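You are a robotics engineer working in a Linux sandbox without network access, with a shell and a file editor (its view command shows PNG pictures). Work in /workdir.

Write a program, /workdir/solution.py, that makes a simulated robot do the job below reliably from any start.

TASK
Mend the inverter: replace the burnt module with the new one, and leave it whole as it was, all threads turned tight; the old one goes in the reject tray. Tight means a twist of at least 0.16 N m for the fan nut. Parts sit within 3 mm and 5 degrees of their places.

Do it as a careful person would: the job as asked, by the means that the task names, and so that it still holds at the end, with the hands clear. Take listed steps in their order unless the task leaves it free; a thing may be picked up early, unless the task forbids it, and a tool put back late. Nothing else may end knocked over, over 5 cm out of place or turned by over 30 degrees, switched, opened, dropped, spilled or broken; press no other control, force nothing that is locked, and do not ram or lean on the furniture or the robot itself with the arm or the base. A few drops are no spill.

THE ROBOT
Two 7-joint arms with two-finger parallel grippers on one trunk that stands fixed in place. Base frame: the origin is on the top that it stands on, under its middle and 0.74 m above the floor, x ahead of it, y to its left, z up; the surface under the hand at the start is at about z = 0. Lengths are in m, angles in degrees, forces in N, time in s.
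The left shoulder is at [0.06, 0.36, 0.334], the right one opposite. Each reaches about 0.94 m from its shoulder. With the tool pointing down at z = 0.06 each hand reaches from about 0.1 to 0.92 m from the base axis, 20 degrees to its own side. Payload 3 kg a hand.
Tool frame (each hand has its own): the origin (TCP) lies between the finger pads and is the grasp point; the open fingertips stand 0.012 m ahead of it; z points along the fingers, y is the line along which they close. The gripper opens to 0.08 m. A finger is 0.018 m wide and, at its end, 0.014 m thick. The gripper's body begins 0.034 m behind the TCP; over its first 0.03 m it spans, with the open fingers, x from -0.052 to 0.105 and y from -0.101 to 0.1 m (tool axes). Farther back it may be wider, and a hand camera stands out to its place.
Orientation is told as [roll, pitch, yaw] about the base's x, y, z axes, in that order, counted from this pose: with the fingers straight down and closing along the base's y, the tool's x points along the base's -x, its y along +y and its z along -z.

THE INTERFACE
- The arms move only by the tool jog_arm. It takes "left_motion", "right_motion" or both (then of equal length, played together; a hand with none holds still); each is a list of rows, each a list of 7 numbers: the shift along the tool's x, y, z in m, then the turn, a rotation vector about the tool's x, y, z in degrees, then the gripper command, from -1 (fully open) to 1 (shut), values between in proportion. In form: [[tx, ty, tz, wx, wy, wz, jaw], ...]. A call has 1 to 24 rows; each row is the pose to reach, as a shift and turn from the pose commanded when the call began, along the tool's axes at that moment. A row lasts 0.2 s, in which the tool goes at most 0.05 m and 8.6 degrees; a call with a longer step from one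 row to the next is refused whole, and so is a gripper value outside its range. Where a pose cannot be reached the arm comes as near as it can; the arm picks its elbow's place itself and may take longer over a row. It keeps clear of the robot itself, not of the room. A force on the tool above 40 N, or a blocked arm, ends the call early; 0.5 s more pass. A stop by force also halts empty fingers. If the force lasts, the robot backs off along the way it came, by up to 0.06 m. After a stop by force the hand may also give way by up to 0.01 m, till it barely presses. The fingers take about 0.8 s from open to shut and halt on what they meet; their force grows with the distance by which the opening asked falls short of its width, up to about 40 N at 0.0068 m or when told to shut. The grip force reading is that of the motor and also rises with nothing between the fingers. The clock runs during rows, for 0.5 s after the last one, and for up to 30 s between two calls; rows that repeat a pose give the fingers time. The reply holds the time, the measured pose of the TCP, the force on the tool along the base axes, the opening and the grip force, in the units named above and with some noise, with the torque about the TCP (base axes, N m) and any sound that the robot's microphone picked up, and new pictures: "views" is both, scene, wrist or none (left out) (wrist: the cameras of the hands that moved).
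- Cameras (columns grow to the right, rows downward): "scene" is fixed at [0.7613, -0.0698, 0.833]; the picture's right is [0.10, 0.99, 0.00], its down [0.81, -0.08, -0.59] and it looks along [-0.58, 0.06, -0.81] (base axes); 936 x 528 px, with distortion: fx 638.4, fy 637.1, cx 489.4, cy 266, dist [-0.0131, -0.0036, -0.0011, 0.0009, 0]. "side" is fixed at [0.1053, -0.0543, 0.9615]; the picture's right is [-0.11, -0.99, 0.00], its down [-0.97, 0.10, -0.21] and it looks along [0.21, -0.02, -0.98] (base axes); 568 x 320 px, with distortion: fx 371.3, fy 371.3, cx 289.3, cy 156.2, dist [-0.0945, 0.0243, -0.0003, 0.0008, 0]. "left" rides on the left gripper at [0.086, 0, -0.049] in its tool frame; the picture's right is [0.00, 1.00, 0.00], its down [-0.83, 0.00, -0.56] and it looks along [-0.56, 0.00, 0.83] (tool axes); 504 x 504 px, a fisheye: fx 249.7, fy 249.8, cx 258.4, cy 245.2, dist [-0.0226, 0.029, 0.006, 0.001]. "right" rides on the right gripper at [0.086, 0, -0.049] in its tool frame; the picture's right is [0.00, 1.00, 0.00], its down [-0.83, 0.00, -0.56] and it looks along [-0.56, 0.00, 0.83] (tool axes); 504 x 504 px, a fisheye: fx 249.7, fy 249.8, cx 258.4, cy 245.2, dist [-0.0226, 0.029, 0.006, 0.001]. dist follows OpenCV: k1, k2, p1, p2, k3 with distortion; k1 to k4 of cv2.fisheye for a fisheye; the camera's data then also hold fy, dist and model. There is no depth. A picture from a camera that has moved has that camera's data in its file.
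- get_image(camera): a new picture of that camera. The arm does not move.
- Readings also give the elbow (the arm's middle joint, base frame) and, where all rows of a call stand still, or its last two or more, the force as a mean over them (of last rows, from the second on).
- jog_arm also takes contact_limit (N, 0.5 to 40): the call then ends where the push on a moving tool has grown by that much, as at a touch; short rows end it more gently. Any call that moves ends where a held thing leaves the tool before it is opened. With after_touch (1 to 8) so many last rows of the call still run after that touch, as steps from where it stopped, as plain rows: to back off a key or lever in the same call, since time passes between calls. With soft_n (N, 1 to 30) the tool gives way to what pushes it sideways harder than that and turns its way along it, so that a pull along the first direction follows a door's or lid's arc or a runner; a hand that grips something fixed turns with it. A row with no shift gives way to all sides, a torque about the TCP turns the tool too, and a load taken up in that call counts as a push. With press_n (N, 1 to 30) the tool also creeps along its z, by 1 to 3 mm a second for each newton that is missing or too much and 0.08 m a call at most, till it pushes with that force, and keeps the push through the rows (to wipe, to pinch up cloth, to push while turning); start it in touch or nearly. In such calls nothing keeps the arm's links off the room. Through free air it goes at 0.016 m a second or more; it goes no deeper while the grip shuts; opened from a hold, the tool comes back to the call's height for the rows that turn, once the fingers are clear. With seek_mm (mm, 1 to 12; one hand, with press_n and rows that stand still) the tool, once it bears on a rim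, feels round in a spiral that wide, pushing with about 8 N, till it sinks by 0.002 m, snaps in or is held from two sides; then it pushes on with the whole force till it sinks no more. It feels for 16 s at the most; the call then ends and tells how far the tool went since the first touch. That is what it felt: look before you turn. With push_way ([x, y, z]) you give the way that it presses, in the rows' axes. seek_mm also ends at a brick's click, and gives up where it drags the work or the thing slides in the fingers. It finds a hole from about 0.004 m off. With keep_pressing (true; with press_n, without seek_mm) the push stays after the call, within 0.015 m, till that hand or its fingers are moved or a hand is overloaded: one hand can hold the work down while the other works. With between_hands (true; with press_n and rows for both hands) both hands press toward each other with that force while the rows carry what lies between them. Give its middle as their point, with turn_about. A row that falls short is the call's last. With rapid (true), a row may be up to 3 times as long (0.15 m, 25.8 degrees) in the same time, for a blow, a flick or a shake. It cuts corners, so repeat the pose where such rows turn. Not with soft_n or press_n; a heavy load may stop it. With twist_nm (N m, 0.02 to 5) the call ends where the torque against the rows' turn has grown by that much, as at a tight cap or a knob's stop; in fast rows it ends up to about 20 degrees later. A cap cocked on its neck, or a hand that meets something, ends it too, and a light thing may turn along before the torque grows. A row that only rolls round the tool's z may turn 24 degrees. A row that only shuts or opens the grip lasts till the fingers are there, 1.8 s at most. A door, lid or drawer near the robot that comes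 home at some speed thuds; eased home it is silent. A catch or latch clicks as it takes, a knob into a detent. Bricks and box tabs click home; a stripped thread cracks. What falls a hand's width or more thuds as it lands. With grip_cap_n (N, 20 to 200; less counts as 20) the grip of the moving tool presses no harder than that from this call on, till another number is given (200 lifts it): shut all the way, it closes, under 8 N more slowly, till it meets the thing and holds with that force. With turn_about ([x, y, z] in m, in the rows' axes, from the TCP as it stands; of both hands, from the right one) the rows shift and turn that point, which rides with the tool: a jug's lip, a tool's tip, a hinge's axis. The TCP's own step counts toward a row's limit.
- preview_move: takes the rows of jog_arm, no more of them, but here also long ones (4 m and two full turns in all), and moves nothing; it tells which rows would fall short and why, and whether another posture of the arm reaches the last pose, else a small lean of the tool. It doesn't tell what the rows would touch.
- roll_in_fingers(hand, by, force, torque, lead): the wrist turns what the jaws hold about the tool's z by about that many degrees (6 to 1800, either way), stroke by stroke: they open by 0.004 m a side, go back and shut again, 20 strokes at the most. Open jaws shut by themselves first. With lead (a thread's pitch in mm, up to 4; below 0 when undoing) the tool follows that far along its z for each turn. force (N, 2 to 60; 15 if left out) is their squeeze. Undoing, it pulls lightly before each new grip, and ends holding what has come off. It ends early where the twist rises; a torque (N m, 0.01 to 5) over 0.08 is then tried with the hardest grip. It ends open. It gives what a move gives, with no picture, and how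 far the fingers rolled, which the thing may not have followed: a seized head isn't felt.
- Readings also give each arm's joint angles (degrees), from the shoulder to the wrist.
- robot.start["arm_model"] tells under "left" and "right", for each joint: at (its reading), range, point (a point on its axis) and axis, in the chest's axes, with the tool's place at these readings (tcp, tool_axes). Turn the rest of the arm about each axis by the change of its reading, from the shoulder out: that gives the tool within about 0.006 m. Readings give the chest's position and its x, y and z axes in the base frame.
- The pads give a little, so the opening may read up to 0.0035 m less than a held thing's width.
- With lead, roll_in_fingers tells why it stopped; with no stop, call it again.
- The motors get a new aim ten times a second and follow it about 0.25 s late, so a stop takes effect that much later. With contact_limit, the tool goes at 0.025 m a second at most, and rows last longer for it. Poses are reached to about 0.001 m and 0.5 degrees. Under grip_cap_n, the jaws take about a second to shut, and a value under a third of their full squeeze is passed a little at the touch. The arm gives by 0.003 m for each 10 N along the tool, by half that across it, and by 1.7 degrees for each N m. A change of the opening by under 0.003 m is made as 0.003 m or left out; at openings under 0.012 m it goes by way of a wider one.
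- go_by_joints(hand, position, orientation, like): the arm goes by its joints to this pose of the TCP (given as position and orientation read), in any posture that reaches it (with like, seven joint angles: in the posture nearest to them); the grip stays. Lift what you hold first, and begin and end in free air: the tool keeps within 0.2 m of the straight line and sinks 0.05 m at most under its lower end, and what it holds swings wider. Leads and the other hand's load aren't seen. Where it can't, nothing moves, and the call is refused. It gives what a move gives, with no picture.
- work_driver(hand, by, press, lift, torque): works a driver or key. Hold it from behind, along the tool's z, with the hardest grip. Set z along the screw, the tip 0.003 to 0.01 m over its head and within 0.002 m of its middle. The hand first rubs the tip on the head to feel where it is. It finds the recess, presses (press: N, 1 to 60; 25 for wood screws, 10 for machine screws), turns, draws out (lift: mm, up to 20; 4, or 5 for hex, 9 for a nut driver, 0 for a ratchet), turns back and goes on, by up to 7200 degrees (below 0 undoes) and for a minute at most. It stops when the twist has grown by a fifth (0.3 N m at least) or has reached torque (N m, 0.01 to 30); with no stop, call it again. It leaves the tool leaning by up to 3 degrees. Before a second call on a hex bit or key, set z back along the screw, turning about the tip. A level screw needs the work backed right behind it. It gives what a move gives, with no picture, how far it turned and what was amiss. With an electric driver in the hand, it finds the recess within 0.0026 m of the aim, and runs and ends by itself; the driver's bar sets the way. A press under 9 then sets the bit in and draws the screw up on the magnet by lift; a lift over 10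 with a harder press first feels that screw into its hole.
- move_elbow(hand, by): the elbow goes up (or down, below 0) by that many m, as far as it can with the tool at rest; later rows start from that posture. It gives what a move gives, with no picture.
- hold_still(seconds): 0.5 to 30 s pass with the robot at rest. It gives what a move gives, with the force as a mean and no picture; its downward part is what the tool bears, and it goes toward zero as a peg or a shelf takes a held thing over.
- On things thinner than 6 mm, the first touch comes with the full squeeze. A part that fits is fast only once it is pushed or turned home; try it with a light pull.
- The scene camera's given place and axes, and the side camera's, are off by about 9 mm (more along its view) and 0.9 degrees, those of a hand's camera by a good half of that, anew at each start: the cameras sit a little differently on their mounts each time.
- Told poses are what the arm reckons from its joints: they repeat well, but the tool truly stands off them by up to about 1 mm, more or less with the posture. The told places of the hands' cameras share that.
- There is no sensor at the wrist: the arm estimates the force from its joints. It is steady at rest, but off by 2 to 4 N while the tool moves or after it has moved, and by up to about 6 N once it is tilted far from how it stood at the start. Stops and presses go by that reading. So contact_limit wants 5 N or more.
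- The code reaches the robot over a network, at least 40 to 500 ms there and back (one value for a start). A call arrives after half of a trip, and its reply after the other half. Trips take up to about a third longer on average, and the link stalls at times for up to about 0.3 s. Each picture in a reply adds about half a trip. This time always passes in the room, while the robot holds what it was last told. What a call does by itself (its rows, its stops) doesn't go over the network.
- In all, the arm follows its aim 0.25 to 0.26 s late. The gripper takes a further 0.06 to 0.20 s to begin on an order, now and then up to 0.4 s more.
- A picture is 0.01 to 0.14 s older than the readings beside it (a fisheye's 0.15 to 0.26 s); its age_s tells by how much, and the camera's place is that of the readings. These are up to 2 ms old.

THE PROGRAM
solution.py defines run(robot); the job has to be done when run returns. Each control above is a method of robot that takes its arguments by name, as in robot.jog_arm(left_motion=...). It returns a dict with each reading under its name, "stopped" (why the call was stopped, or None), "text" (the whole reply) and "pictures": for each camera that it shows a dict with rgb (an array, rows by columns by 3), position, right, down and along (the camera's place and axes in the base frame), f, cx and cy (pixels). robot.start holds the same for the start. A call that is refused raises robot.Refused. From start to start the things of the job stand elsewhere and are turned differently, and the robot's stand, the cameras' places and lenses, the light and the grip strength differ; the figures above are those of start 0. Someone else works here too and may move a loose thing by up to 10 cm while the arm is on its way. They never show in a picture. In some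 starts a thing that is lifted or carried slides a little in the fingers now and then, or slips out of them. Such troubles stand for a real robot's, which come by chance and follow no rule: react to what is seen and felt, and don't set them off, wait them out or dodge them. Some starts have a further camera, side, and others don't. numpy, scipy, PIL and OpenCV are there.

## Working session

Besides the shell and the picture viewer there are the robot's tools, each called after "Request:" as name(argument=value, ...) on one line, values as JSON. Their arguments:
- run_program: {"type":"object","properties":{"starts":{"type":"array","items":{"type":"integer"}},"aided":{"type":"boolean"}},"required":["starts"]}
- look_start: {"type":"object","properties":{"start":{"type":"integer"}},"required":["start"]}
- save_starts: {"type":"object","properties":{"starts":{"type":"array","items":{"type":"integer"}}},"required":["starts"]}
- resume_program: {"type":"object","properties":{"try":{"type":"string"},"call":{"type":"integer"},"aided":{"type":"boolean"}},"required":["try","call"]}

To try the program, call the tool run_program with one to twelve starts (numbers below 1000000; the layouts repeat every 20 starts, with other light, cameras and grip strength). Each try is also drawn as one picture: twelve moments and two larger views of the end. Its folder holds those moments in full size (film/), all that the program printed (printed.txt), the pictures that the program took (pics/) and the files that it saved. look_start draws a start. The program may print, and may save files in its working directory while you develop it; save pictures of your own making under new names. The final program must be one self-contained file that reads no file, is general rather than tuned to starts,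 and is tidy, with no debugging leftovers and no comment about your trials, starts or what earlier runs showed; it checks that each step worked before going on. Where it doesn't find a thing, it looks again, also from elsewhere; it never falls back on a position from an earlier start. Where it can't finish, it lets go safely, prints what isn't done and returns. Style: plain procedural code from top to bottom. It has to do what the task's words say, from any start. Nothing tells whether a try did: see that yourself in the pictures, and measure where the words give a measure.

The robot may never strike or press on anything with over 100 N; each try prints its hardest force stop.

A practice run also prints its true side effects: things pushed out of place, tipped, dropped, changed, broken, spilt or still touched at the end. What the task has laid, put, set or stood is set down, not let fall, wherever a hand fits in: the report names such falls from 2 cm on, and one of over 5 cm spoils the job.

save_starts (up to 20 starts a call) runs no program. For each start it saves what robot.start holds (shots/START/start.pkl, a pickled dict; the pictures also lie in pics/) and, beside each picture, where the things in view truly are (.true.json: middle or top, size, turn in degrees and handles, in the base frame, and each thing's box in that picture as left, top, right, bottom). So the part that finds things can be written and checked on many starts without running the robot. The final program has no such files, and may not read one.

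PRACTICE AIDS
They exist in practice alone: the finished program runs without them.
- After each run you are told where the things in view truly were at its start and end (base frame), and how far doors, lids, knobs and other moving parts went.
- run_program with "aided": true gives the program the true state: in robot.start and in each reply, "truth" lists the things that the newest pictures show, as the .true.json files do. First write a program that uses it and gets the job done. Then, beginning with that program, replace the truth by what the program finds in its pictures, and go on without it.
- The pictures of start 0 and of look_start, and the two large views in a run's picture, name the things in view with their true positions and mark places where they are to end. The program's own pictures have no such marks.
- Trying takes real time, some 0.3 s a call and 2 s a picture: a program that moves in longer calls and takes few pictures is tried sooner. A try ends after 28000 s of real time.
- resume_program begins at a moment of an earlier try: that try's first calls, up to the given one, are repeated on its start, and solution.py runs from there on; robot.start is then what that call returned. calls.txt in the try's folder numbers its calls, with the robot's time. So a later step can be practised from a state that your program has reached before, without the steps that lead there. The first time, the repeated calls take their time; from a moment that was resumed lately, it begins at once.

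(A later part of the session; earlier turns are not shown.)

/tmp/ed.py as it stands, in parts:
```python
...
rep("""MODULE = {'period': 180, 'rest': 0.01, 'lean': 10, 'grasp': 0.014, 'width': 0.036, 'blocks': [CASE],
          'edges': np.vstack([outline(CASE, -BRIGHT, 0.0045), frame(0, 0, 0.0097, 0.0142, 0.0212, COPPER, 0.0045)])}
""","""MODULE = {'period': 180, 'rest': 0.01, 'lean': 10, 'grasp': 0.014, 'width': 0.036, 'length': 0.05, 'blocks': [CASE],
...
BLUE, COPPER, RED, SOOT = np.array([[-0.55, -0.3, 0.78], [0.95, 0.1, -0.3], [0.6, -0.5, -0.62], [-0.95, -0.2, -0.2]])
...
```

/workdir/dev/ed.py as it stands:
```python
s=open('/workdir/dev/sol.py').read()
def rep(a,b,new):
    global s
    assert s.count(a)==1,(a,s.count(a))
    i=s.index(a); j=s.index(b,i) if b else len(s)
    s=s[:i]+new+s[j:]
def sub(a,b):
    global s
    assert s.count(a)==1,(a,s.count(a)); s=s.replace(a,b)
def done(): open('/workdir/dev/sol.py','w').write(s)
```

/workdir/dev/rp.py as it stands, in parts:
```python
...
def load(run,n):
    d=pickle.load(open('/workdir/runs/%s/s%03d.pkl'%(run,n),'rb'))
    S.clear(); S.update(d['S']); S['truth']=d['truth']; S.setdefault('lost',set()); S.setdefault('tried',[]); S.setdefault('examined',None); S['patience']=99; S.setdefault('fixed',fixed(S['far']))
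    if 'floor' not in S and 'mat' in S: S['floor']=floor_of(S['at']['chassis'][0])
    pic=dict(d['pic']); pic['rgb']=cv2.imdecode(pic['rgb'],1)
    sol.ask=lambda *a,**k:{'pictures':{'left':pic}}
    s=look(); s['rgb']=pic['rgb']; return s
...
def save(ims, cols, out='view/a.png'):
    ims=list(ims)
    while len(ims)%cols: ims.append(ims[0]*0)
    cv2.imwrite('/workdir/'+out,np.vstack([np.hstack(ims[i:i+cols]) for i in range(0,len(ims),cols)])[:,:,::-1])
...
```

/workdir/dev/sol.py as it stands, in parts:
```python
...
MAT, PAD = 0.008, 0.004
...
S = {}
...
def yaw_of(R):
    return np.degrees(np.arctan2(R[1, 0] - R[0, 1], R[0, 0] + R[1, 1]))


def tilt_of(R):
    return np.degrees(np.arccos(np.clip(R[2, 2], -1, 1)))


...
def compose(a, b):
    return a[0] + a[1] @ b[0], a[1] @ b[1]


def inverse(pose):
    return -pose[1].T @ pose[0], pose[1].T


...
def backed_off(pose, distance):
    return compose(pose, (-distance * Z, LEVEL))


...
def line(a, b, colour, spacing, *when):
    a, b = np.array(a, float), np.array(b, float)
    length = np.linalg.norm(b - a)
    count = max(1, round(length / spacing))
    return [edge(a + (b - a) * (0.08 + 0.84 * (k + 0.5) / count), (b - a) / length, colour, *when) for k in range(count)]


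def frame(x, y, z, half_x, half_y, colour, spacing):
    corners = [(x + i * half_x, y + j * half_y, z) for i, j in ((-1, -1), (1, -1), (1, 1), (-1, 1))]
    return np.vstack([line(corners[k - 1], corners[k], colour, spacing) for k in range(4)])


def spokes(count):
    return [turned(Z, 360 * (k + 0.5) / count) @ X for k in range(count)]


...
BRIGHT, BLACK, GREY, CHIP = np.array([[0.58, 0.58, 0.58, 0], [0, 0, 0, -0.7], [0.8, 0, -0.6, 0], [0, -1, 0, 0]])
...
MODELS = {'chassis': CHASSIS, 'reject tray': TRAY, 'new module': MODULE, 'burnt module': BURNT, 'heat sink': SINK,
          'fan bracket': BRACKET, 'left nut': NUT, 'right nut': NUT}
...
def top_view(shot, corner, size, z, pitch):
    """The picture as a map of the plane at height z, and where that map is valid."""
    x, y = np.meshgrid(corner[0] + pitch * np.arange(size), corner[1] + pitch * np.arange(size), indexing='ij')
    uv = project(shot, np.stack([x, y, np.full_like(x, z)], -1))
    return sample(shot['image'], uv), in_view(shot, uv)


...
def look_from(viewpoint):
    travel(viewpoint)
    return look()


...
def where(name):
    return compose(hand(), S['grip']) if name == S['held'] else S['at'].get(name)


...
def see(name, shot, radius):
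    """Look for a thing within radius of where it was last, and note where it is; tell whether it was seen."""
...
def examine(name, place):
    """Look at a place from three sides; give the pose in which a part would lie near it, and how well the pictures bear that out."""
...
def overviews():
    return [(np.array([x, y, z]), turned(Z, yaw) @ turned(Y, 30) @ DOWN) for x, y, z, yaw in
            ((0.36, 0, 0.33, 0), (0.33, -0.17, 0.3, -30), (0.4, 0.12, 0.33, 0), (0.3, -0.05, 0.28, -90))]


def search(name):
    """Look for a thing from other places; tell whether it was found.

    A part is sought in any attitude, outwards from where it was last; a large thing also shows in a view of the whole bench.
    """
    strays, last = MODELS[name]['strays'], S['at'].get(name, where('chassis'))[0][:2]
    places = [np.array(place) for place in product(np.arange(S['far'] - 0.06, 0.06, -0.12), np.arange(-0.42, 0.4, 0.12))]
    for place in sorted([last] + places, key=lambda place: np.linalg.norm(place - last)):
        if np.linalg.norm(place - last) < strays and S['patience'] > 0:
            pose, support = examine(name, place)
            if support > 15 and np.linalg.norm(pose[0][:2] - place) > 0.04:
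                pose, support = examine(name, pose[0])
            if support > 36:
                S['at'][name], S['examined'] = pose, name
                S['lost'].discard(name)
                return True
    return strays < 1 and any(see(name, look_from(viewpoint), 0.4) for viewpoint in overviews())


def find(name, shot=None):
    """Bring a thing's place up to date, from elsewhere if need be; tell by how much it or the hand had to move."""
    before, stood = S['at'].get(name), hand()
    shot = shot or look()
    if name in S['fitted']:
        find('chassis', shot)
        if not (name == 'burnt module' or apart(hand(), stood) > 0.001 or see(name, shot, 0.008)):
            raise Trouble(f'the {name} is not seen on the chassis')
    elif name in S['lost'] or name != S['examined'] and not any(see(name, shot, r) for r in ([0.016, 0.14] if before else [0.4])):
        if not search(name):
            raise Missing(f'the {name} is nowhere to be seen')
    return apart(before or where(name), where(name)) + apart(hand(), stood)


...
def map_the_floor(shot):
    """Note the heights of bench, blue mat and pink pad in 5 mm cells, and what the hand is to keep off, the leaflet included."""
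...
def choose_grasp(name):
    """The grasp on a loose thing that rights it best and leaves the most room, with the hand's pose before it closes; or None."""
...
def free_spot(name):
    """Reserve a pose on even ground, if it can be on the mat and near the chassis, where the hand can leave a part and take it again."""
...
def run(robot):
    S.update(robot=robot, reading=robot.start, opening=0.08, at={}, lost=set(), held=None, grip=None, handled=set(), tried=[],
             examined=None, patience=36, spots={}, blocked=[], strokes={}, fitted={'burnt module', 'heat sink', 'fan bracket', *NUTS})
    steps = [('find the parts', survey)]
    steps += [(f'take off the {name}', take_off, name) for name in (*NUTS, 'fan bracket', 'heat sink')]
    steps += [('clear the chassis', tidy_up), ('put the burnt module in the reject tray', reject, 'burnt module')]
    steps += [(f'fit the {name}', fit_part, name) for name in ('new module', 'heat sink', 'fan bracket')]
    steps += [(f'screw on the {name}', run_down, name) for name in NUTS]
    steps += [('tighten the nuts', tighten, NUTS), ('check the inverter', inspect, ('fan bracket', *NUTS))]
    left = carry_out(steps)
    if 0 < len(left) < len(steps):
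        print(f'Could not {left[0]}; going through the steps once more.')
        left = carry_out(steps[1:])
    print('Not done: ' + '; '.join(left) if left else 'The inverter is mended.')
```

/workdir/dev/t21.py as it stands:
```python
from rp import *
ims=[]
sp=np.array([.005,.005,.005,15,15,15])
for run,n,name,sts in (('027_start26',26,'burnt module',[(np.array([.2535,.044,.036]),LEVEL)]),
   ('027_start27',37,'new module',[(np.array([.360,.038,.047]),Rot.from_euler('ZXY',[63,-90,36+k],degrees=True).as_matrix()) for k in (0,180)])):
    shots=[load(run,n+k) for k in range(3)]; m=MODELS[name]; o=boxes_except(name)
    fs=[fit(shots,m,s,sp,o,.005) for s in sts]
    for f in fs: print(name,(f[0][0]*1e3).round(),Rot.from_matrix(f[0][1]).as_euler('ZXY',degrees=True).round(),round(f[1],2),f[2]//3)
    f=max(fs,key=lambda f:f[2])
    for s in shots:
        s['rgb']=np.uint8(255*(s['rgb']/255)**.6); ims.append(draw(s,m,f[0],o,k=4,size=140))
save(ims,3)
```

View /workdir/view/a.png

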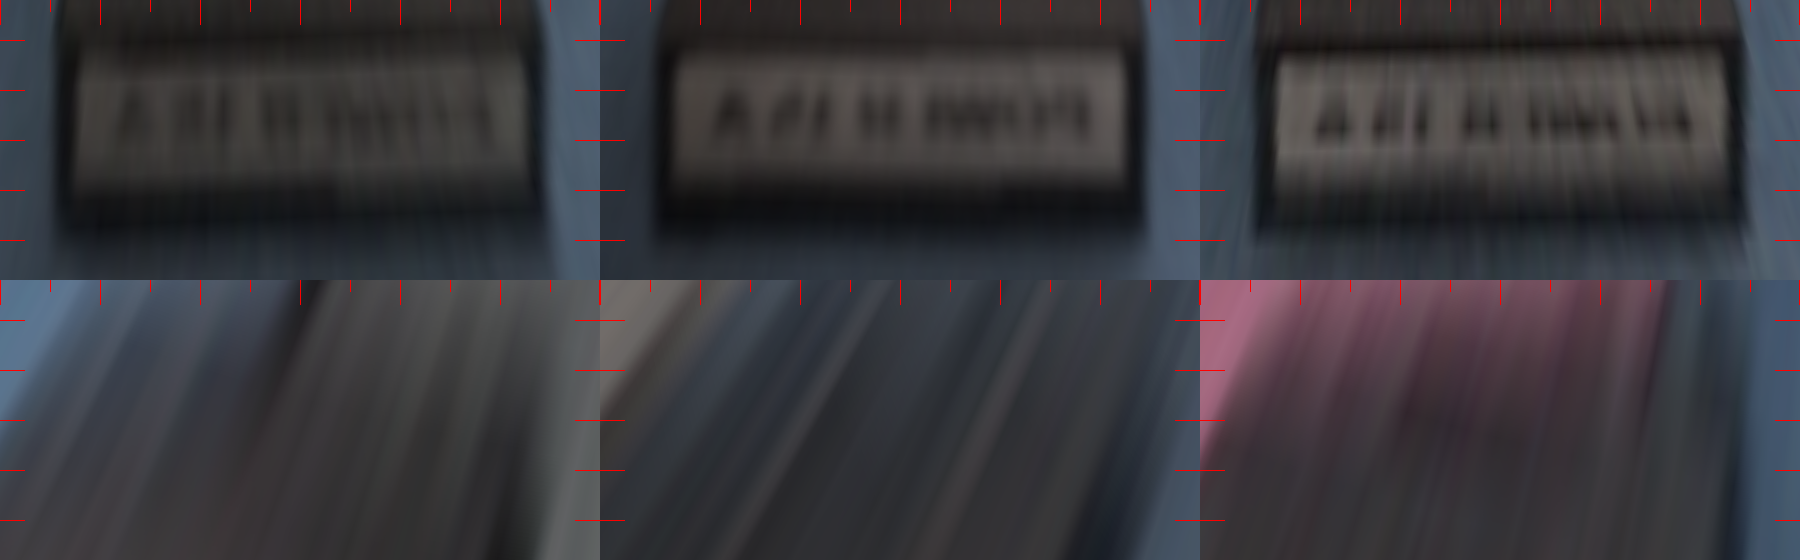

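```bash
cd /workdir/dev; cat > e1.py <<'EOF'
from ed import *
sub('''def spokes(count):''','''def label(side, colour):
    """The label on one of a module's long sides, which does not show at a grazing angle."""
    corners = [(side * 0.018, side * y, z) for y, z in ((-0.0225, -0.004), (0.0225, -0.004), (0.0225, 0.0083), (-0.0225, 0.0083))]
    return np.vstack([line(corners[k - 1], corners[k], colour, 0.006, side * X - 0.4 * Z, -side * X - 0.4 * Z) for k in range(4)])


def spokes(count):''')
sub("frame(0, 0, 0.0097, 0.0142, 0.0212, COPPER, 0.0045)])}", "frame(0, 0, 0.0097, 0.0142, 0.0212, COPPER, 0.0045),\n                              label(-1, -BLACK), label(1, -BLACK)])}")
rep("def search(name):", "def find(", '''def search(name):
    """Look for a thing from other places; tell whether it was found.

    A part is sought in any attitude, outwards from where it was last. As the search goes on a weaker likeness will do, but only
    once in each place. A large thing also shows in a view of the whole bench.
    """
    strays, last = MODELS[name]['strays'], S['at'].get(name, where('chassis'))[0][:2]
    places = [np.array(place) for place in product(np.arange(S['far'] - 0.06, 0.06, -0.12), np.arange(-0.42, 0.4, 0.12))]
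    places = [place for place in places if 0.03 < np.linalg.norm(place - last) < strays]
    best, backing = None, 0
    for count, place in enumerate([last] * (strays > 0) + sorted(places, key=lambda place: np.linalg.norm(place - last))):
        if count and S['patience'] <= 0:
            break
        pose, support = examine(name, place)
        if 20 < support < 50 and np.linalg.norm(pose[0][:2] - place) > 0.05:
            pose, support = examine(name, pose[0])
        if support > backing and (support > 42 or all(np.linalg.norm(pose[0] - point) > 0.01 for point in S['doubted'])):
            best, backing = pose, support
        if backing > max(24, 42 - 6 * count):
            S['doubted'].append(best[0])
            S['at'][name], S['examined'] = best, name
            S['lost'].discard(name)
            return True
    return strays < 1 and any(see(name, look_from(viewpoint), 0.4) for viewpoint in overviews())


''')
sub("examined=None, patience=36,", "examined=None, doubted=[], patience=30,")
done()
EOF
python3 e1.py; python3 t21.py;  timeout 280 python3 t18.py "new module" 025_start0 025_start12 025_start4 025_start9 025_start6 025_start17 026_start1 026_start13 026_start7 026_start8 025_start3 025_start14; cat > t25.py <<'EOF'
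# replay given examine calls of a run: t25.py run name idx,idx
from rp import *
import re
sol.straighten=lambda:None
run,name=sys.argv[1:3]
L=open(f'../runs/{run}/log.txt').read()
ex=list(re.finditer(r">> examine \['"+name+r"', '(\[.*?\])'\]\n(.*?)<< examine ([^\n]*)",L,re.S))
for k in eval(sys.argv[3]+','):
    m=ex[k]; shots=[load(run,int(n)) for n in re.findall(r'shot (\d+)',m[2])]; it=iter(shots); sol.look_from=lambda v:next(it,None)
    sol.reachable=lambda g,c=iter(range(9)):next(c)<len(shots)
    t0=time.time(); pose,sup=examine(name,np.array(eval(m[1])))
    print(k,m[1],'old',m[3],'| new',pose and ((pose[0]*1e3).round(),round(tilt_of(pose[1]))),round(sup),'%.0fs'%(time.time()-t0),flush=True)
EOF
timeout 400 python3 t25.py 027_start27 "new module" 0,1,2,3,5,6
```

```text
burnt module [253.  44.  37.] [ 0. -0.  0.] 0.98 106
new module [360.  38.  47.] [ 63. -90.  36.] 0.56 48
new module [361.  37.  47.] [162. -90. -43.] 0.41 17
  bad 025_start12 12 new module False e 2.6 tilt 13.8/15 q 1.00
  bad 025_start9 8 new module False e 2.4 tilt 9.3/8 q 1.00
  bad 025_start6 8 new module False e 2.5 tilt 4.5/5 q 0.98
  new module             n82 err 1.09/2.6 tilt 0.76/2.7 q old 0.95/0.73 new 0.97/0.79
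  new module hand        n30 err 1.02/1.6 tilt 0.54/1.2 q old 0.90/0.79 new 0.91/0.70
0 [0.3533, -0.0066] old [325.0, 14.0, 38.3] y0.1 t25.4 | 100.3333 44.2s | new (array([325.,  14.,  38.]), 26) 145 42s
1 [0.3905, 0.0573] old [349.8, 113.2, 25.6] y82.3 t165.0 | 13.3333 38.4s | new (array([360.,  38.,  47.]), 90) 49 40s
2 [0.375, 0.06] old [358.4, 83.4, 71.1] y88.8 t110.5 | 22.0 39.8s | new (array([360.,  38.,  47.]), 89) 64 19s
3 [0.495, 0.06] old [462.5, 10.3, 103.9] y0.7 t134.7 | 13.3333 42.3s | new None 0 18s
5 [0.3228, -0.0701, 0.019] old [313.2, -10.3, 25.1] y3.5 t135.5 | 16.6667 33.5s | new None 0 18s
6 [0.375, 0.18] old [347.6, 229.2, 37.7] y0.1 t151.5 | 39.3333 46.5s | new None 0 19s
```

```bash
cd /workdir/dev; sed -i "s/S.setdefault('examined',None);/S.setdefault('examined',None); S.setdefault('doubted',[]);/" rp.py; cat > t26.py <<'EOF'
from rp import *
s=load('027_start22',30); name='new module'; see(name,s,.016); g,a=choose_grasp(name); S['held']=name; S['grip']=inverse(g); S['reading']['left_gripper_width']=.049
t0=time.time(); p=free_spot(name); print(p[0],yaw_of(p[1]),time.time()-t0, compose(p,g)[0], backed_off(compose(p,g),.21)[0])
# floor map
ims=[]
for run in ('027_start22','027_start21','027_start27','027_start31'):
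    load(run,6); m=S['mount']; s=load(run,1); S['mount']=m; map_the_floor(s); v,_=top_view(s,(0,-.5),200,MAT,.005)
    ims+= [cv2.resize(np.uint8(v[:130,:,:3]),None,fx=2,fy=2), cv2.resize(np.uint8(np.dstack([S['floor'][:130]*20000]*3)),None,fx=2,fy=2)]
save(ims,4)
EOF
python3 t26.py; timeout 400 python3 t10.py | cut -c1-230
```

```text
[ 0.08 -0.15  0.01] 0.0 5.216448068618774 [ 0.090376   -0.14997739  0.02239127] [ 0.24611789 -0.14997739  0.16326165]
0 [0.304 0.045] ['[0.06 0.2 ] 0', '[ 0.11 -0.19] 0', '[-0.09 -0.  ] 90', '[-0.09 -0.07] 90'] ['regrasp l15 w1 r4', '->[ 0.03 -0.18]', 'T l-0 w-23 r13', 'T l-0 w11 r4', 'T l-0 w110 r1', 'T l-0 w114 r1'] 11.7s
1 [ 0.354 -0.055] ['[-0.   0.2] 0', '[0.11 0.2 ] 0', '[ 0.07 -0.14] 0', '[-0.09  0.13] 0'] ['regrasp l15 w-60 r7', '->[ 0.04 -0.2 ]', 'T l-0 w-8 r13', 'T l-0 w-16 r4', 'T l-0 w12 r1', 'T l-0 w10 r1'] 15.6s
2 [0.254 0.045] ['[0.1  0.16] 45', '[ 0.11 -0.19] 0', '[ 0.15 -0.  ] 90', '[ 0.04 -0.18] 45'] ['regrasp l0 w-68 r6', '->[ 0.12 -0.34]', 'T l-0 w27 r12', 'T l-0 w15 r4', 'T l-0 w88 r1', 'T l-0 w65 r1'] 14.7s
3 [0.304 0.045] ['[0.06 0.2 ] 0', '[ 0.11 -0.19] 0', '[-0.09  0.03] 90', '[ 0.15 -0.  ] 90'] ['T l-0 w117 r5', 'T l-0 w-23 r13', 'T l-0 w11 r4', 'T l-0 w108 r1', 'T l-0 w84 r1'] 12.4s
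4 [0.304 0.045] ['[0.06 0.2 ] 0', '[ 0.11 -0.19] 0', '[-0.09  0.02] 90', '[ 0.15 -0.  ] 90'] ['T l-0 w-21 r10', 'T l-0 w-23 r13', 'T l-0 w11 r4', 'T l-0 w108 r1', 'T l-0 w84 r1'] 10.5s
5 [ 0.354 -0.005] ['[-0.   0.2] 0', '[ 0.11 -0.2 ] 0', '[-0.09  0.05] 90', '[0.09 0.14] 0'] ['T l-0 w-24 r10', 'T l-0 w-15 r13', 'T l-0 w9 r4', 'T l-0 w103 r1', 'T l-0 w-14 r1'] 14.5s
6 [0.254 0.045] ['[0.1  0.16] 45', '[ 0.11 -0.19] 0', '[ 0.15 -0.  ] 90', '[ 0.04 -0.18] 45'] ['T l3 w-109 r10', 'T l-0 w27 r12', 'T l-0 w15 r4', 'T l-0 w88 r1', 'T l-0 w65 r1'] 8.3s
7 [ 0.354 -0.005] ['[-0.   0.2] 0', '[ 0.11 -0.2 ] 0', '[-0.09 -0.01] 90', '[-0.09  0.07] 90'] ['T l-11 w130 r9', 'T l-0 w-15 r13', 'T l-0 w9 r4', 'T l-0 w107 r1', 'T l-0 w101 r1'] 13.7s
8 [0.254 0.045] ['[0.1  0.16] 45', '[ 0.11 -0.19] 0', '[ 0.15 -0.  ] 90', '[ 0.04 -0.18] 45'] ['T l-0 w-60 r10', 'T l-0 w27 r12', 'T l-0 w15 r4', 'T l-0 w88 r1', 'T l-0 w65 r1'] 8.0s
9 [0.304 0.045] ['[0.06 0.2 ] 0', '[ 0.11 -0.19] 0', '[-0.09 -0.  ] 90', '[-0.09 -0.07] 90'] ['regrasp l15 w-17 r6', '->[ 0.03 -0.18]', 'T l-0 w-23 r13', 'T l-0 w11 r4', 'T l-0 w110 r1', 'T l-0 w114 r1'] 16.1s
10 [0.254 0.045] ['[0.1  0.16] 45', '[ 0.11 -0.19] 0', '[ 0.15 -0.  ] 90', '[-0.1  -0.12] -90'] ['regrasp l30 w93 r2', '->[ 0.03 -0.18]', 'T l-0 w27 r12', 'T l-0 w15 r4', 'T l-0 w88 r1', 'T l-0 w-57 r1'] 15.8s
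11 [0.304 0.045] ['[0.06 0.2 ] 0', '[ 0.11 -0.19] 0', '[-0.09 -0.  ] 90', '[-0.09 -0.07] 90'] ['regrasp l15 w4 r11', '->[ 0.03 -0.18]', 'T l-0 w-23 r13', 'T l-0 w11 r4', 'T l-0 w110 r1', 'T l-0 w114 r1'] 15.4s
12 [0.354 0.045] ['[0.01 0.2 ] 0', '[ 0.11 -0.19] 0', '[-0.09 -0.  ] 90', '[-0.09  0.06] 90'] ['T l8 w-120 r6', 'T l-0 w-23 r13', 'T l-0 w7 r4', 'T l-0 w103 r1', 'T l-0 w96 r1'] 14.1s
13 [0.354 0.045] ['[0.01 0.2 ] 0', '[ 0.11 -0.19] 0', '[-0.09 -0.  ] 90', '[-0.09  0.06] 90'] ['T l-0 w2 r10', 'T l-0 w-23 r13', 'T l-0 w7 r4', 'T l-0 w103 r1', 'T l-0 w96 r1'] 16.4s
14 [ 0.304 -0.005] ['[0.04 0.2 ] 0', '[ 0.11 -0.2 ] 0', '[-0.09 -0.01] 90', '[-0.09  0.07] 90'] ['T l8 w-107 r7', 'T l-0 w-14 r13', 'T l-0 w13 r4', 'T l-0 w113 r1', 'T l-0 w108 r1'] 11.9s
15 [0.304 0.045] ['[0.06 0.2 ] 0', '[ 0.11 -0.19] 0', '[-0.09 -0.  ] 90', '[-0.09 -0.07] 90'] ['T l-0 w107 r10', 'T l-0 w-23 r13', 'T l-0 w11 r4', 'T l-0 w110 r1', 'T l-0 w114 r1'] 8.5s
16 [ 0.354 -0.005] ['[-0.   0.2] 0', '[ 0.11 -0.2 ] 0', '[-0.09 -0.01] 90', '[-0.09  0.07] 90'] ['T l-0 w27 r7', 'T l-0 w-15 r13', 'T l-0 w9 r4', 'T l-0 w107 r1', 'T l-0 w101 r1'] 14.0s
17 [ 0.254 -0.055] ['[0.05 0.2 ] 0', '[ 0.11 -0.2 ] 0', '[-0.09 -0.03] 90', '[-0.1  -0.09] 90'] ['T l-0 w105 r10', 'T l-0 w-2 r13', 'T l-0 w19 r4', 'T l-0 w122 r1', 'T l-0 w125 r1'] 13.8s
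18 [ 0.304 -0.005] ['[0.04 0.2 ] 0', '[ 0.11 -0.2 ] 0', '[-0.09 -0.01] 90', '[-0.09  0.07] 90'] ['T l11 w-68 r9', 'T l-0 w-14 r13', 'T l-0 w13 r4', 'T l-0 w113 r1', 'T l-0 w108 r1'] 10.0s
19 [ 0.254 -0.005] ['[0.09 0.2 ] 0', '[ 0.11 -0.2 ] 0', '[-0.09 -0.08] 90', '[ 0.15 -0.01] 90'] ['T l-0 w-17 r10', 'T l-0 w-14 r13', 'T l-0 w17 r4', 'T l-0 w122 r1', 'T l-0 w92 r1'] 12.5sTraceback (most recent call last):
  File "/workdir/dev/t26.py", line 7, in <module>
    load(run,6); m=S['mount']; s=load(run,1); S['mount']=m; map_the_floor(s); v,_=top_view(s,(0,-.5),200,MAT,.005)
                                 ~~~~^^^^^^^
  File "/workdir/dev/rp.py", line 11, in load
    S.clear(); S.update(d['S']); S['truth']=d['truth']; S.setdefault('lost',set()); S.setdefault('tried',[]); S.setdefault('examined',None); S.setdefault('doubted',[]); S['patience']=99; S.setdefault('fixed',fixed(S['far']))
                                                                                                                                                                                                                      ~^^^^^^^
KeyError: 'far'
```

View /workdir/view/a.png

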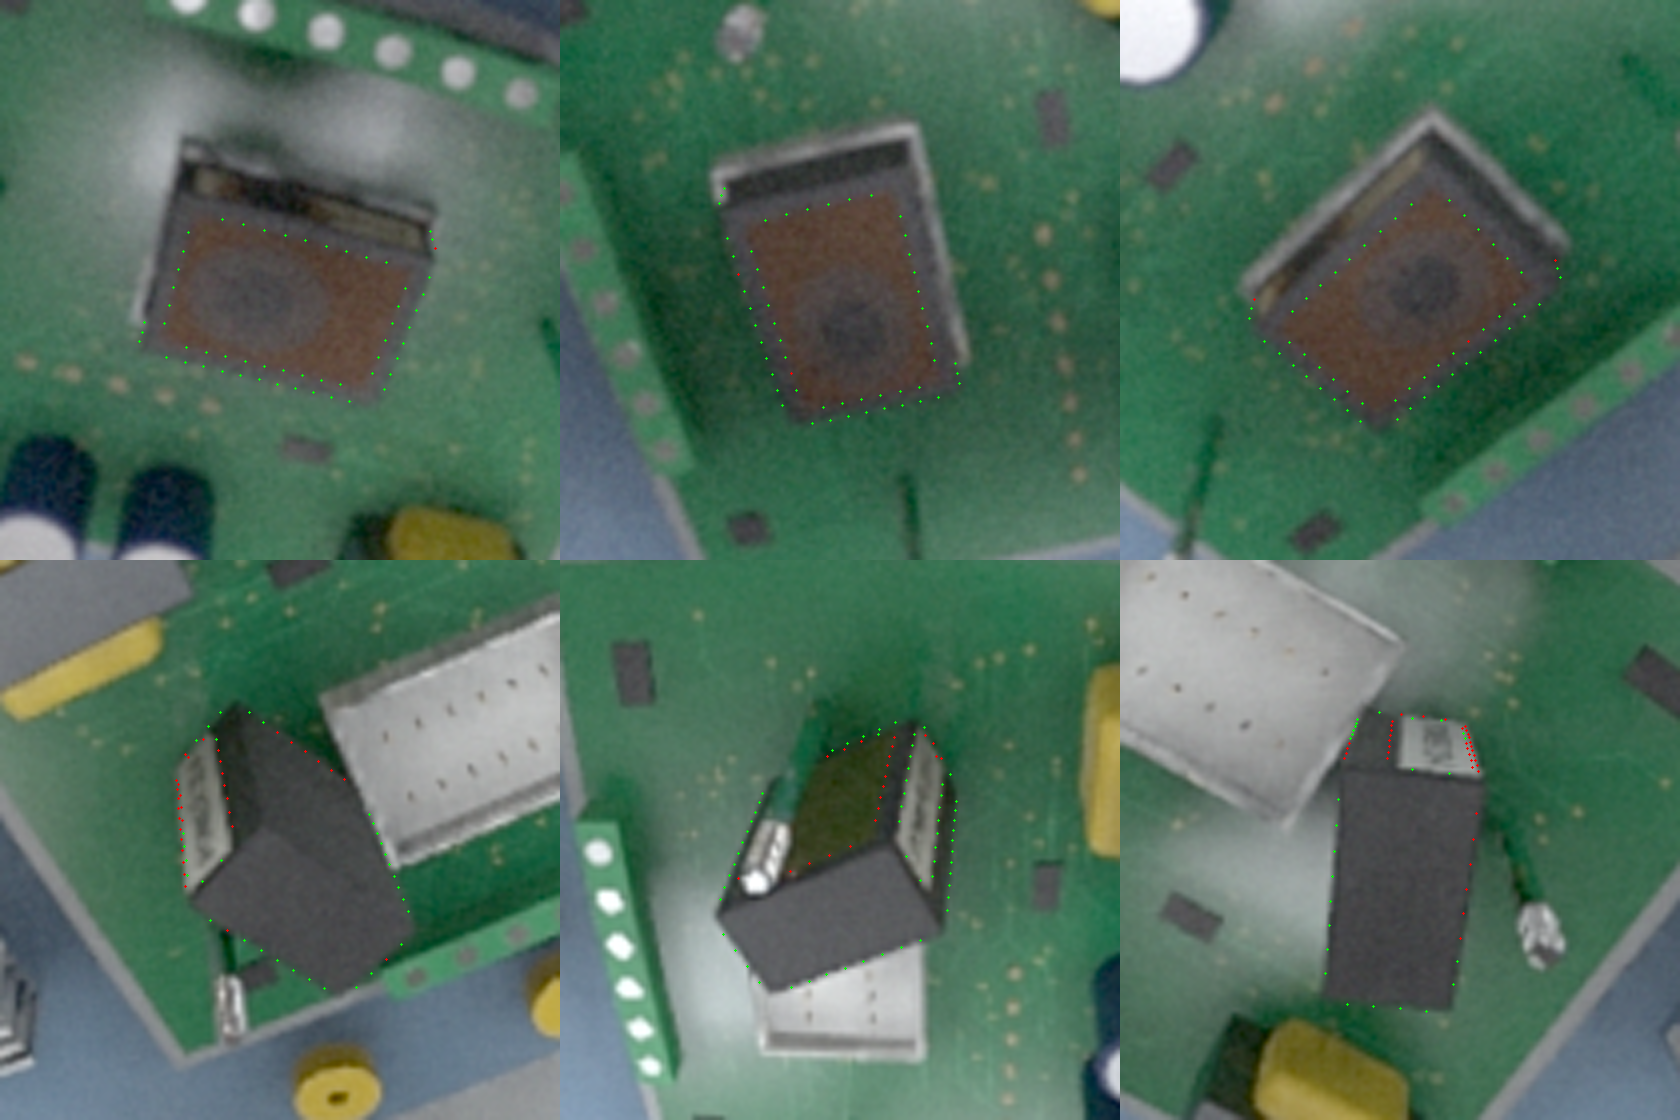

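```bash
cd /workdir; ls; ls dev | head -80; wc -l dev/sol.py; cat dev/wrap.py; cat dev/t26.py; cat dev/rp.py
```

```text
dev
pics
runs
shots
solution.py
start0
view
base0.py
base1.py
cal0.pkl
cal1.pkl
cam.py
dump.py
dv.py
e1.py
ed.py
ex1.py
ex10.py
ex11.py
ex12.py
ex13.py
ex14.py
ex15.py
ex16.py
ex17.py
ex2.py
ex3.py
ex4.py
ex5.py
ex6.py
ex7.py
ex8.py
ex9.py
h_drop1.py
h_drop2.py
kin.py
ld.py
lg.sh
logs.py
mont.py
rp.py
sol.py
sol_021.py
sol_024.py
sol_025.py
sol_026.py
sol_027.py
t1.py
t10.py
t11.py
t12.py
t13.py
t14.py
t15.py
t16.py
t17.py
t18.py
t19.py
t2.py
t20.py
t21.py
t22.py
t23.py
t24.py
t25.py
t26.py
t3.py
t4.py
t5.py
t6.py
t7.py
t8.py
t9.py
tight.py
tv.py
vis.py
wrap.py
1291 dev/sol.py


# ---- dev wrapper ----
import pickle, time, sys, traceback
_f = open('log.txt', 'a', buffering=1)
_N = [0, 0]
def _w(*a): print(*a, file=_f)
def _r(x, n=4): return np.round(np.array(x, float), n).tolist()
def _p(pose): return '%s y%.1f t%.1f' % (_r(pose[0] * 1000, 1), yaw_of(pose[1]), tilt_of(pose[1]))
_ask = ask
def ask(control, **a):
    r = _ask(control, **a)
    _N[0] += 1
    if control == 'get_image':
        _N[1] += 1
        S['truth'] = r.get('truth', [])
        pic = {k: v for k, v in r['pictures']['left'].items()}
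        pic['rgb'] = cv2.imencode('.png', pic['rgb'])[1]
        with open('s%03d.pkl' % _N[1], 'wb') as f:
            pickle.dump({'pic': pic, 'truth': S['truth'], 'S': {k: ({a: b for a, b in v.items() if a != 'pictures'} if k == 'reading' else v) for k, v in S.items() if k != 'robot'}}, f)
        _w('  shot', _N[1])
    elif control == 'preview_move':
        _w('  preview', [l[:200] for l in r['text'].split('\n')][:2])
    else:
        extra = [l[:220] for l in r['text'].split('\n') if not l.startswith(('left', 'right', 'chest', 'time_s'))]
        _w('%d t%.0f %s n%d %s %s F%s T%s w%.1f %s %s %s' % (_N[0], r['time_s'], control[:3], len(a.get('left_motion', [])), _r(np.array(r['left_position']) * 1000, 1), r['left_orientation'], r['left_force'], r['left_ft_torque'][2], r['left_gripper_width'] * 1000, r['left_gripper_force'], str(np.round(r['left_joint angles']).astype(int).tolist()).replace(' ', ''), extra or ''))
    return r
_TN = {'chassis': 'inverter chassis', 'heat sink': 'finned heat sink', 'left nut': 'fan nut', 'right nut': 'fan nut'}
def _err(name):
    pose = where(name)
    c = [t for t in S.get('truth', []) if t['name'] == _TN.get(name, name) and 'centre' in t]
    if not c or pose is None: return ''
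    p = pose[0] + (pose[1] @ [0.018, 0, 0.047] if name == 'chassis' else 0)
    t = min(c, key=lambda t: np.linalg.norm(t['centre'] - p))
    return 'err %s yaw %s tilt %s' % (_r((p - t['centre']) * 1000, 1), t['yaw'] + 90, t.get('tilt'))
_Q = []
_fit = fit
def fit(*a, **k):
    r = _fit(*a, **k); _Q.append(round(float(r[1]), 2)); return r
_see = see
def see(name, shot, radius):
    _Q.clear(); t0 = time.process_time(); ok = _see(name, shot, radius)
    _w('  see', name, radius, ok, sorted(_Q)[::-1][:4], _p(where(name)) if ok else '', _err(name), '%.1fs' % (time.process_time() - t0))
    return ok
_sih = see_in_hand
def see_in_hand(shot):
    _Q.clear(); ok = _sih(shot)
    d = compose(grasp_on(MODELS[S['held']]), S['grip'])
    _w('  inhand', S['held'], ok, sorted(_Q)[::-1][:4], 'slide', _r(d[0] * 1000, 1), _r(Rot.from_matrix(d[1]).as_rotvec(degrees=True), 1), _p(where(S['held'])), _err(S['held']))
    return ok
def _show(r):
    if isinstance(r, tuple) and len(r) == 2 and isinstance(r[0], np.ndarray): return _p(r)
    if isinstance(r, tuple): return ' | '.join(_show(x) for x in r)
    return str(_r(r) if isinstance(r, (np.ndarray, float)) else r)
def _traced(fn):
    def g(*a, **k):
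        _w('>>', fn.__name__, [_show(x) for x in a if not isinstance(x, dict)]); t0 = time.process_time()
        try:
            r = fn(*a, **k)
        except Trouble as t:
            _w('!!', fn.__name__, t); raise
        if r is not None or fn.__name__ == 'choose_grasp': _w('<<', fn.__name__, _show(r), '%.1fs' % (time.process_time() - t0))
        if fn.__name__ == 'search' and r: _w('  found', _p(where(a[0])), _err(a[0]))
        if fn.__name__ == 'choose_grasp' and r:
            g0 = compose(where(a[0]), r[1]); M = g0[1] @ DOWN
            _w('  grasp', _r(g0[0] * 1000, 1), 'lean %.0f roll %.0f wrist %.0f rel %.0f stance %.0f' % (lean_of(M), np.degrees(np.arcsin(M[2, 1])), wrist_turn(g0), lean_of(r[0][1] @ DOWN), tilt_of(stance(r[0]))))
        return r
    return g
for _n in 'survey calibrate take_off reject fit_part run_down start_nut stalls inspect withdraw free_spot choose_grasp line_up press_home set_down holds_on place_in_tray check_seated lay_aside put_down_here examine search tidy_up pick_up_true'.split():
    globals()[_n] = _traced(globals()[_n])
_run = run
def run(robot):
    try:
        _run(robot)
    except Exception:
        _w(traceback.format_exc()); raise
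    _w('mount', _r(S['mount'][:3] * 1000, 2), _r(np.degrees(S['mount'][3:]), 2))
    import resource
    print('time', S['reading']['time_s'], 'cpu %.0f' % time.process_time(), 'MB', resource.getrusage(0).ru_maxrss // 1024)
from rp import *
s=load('027_start22',30); name='new module'; see(name,s,.016); g,a=choose_grasp(name); S['held']=name; S['grip']=inverse(g); S['reading']['left_gripper_width']=.049
t0=time.time(); p=free_spot(name); print(p[0],yaw_of(p[1]),time.time()-t0, compose(p,g)[0], backed_off(compose(p,g),.21)[0])
# floor map
ims=[]
for run in ('027_start22','027_start21','027_start27','027_start31'):
    load(run,6); m=S['mount']; s=load(run,1); S['mount']=m; map_the_floor(s); v,_=top_view(s,(0,-.5),200,MAT,.005)
    ims+= [cv2.resize(np.uint8(v[:130,:,:3]),None,fx=2,fy=2), cv2.resize(np.uint8(np.dstack([S['floor'][:130]*20000]*3)),None,fx=2,fy=2)]
save(ims,4)
import sys,time,pickle,glob; sys.path.insert(0,'/workdir/dev')
import sol
from sol import *
_fit=sol.fit; Q=[]
def _f(*a,**k):
    r=_fit(*a,**k); Q.append(round(float(r[1]),2)); return r
sol.fit=_f
sol.reachable=lambda g: abs(wrist_turn(g))<152 and np.linalg.norm(backed_off(g,.21)[0]-[.06,.36,.334])<.7
def load(run,n):
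    d=pickle.load(open('/workdir/runs/%s/s%03d.pkl'%(run,n),'rb'))
    S.clear(); S.update(d['S']); S['truth']=d['truth']; S.setdefault('lost',set()); S.setdefault('tried',[]); S.setdefault('examined',None); S.setdefault('doubted',[]); S['patience']=99; S.setdefault('fixed',fixed(S['far']))
    if 'floor' not in S and 'mat' in S: S['floor']=floor_of(S['at']['chassis'][0])
    pic=dict(d['pic']); pic['rgb']=cv2.imdecode(pic['rgb'],1)
    sol.ask=lambda *a,**k:{'pictures':{'left':pic}}
    s=look(); s['rgb']=pic['rgb']; return s
def truth(name): return [t for t in S['truth'] if t['name']==name]
def draw(s, model=None, pose=None, others=(), k=2.0, box=None, size=None):
    im=s['rgb']
    if size:
        c=project(s,pose[0][None])[0]; x0,y0=np.clip(c-size/2,0,504-size).astype(int); box=(x0,y0,x0+size,y0+size)
    box=box or (0,0,504,504)
    im=cv2.resize(im[box[1]:box[3],box[0]:box[2]],None,fx=k,fy=k,interpolation=cv2.INTER_CUBIC)
    if model:
        P,_,off=match(s,model['edges'],pose,placed(model['blocks'],pose)+list(others),2)
        for p,o in zip(project(s,P),off): cv2.circle(im,tuple(np.round((p-box[:2]+.5)*k-.5).astype(int).tolist()),1,(0,255,0) if abs(o)<.9 else (255,0,0),-1)
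    return im
def save(ims, cols, out='view/a.png'):
    ims=list(ims)
    while len(ims)%cols: ims.append(ims[0]*0)
    cv2.imwrite('/workdir/'+out,np.vstack([np.hstack(ims[i:i+cols]) for i in range(0,len(ims),cols)])[:,:,::-1])
def fixed(far): return placed([BENCH,*TRUNK,block(far-.185,0,.15,1,-.1,MAT)],(NIL,LEVEL))+placed([LEAFLET],(far*X,turned(Y,20)))

def floor_of(c):
    x,y=np.meshgrid(.005*np.arange(200),.005*np.arange(200)-.5,indexing='ij'); u,v=x-c[0],y-c[1]
    return ((u>-.127)&(u<.173)&(abs(v)<.39))*(MAT+PAD*((abs(u+.047)<.04)&(abs(v+.175)<.045)))
```

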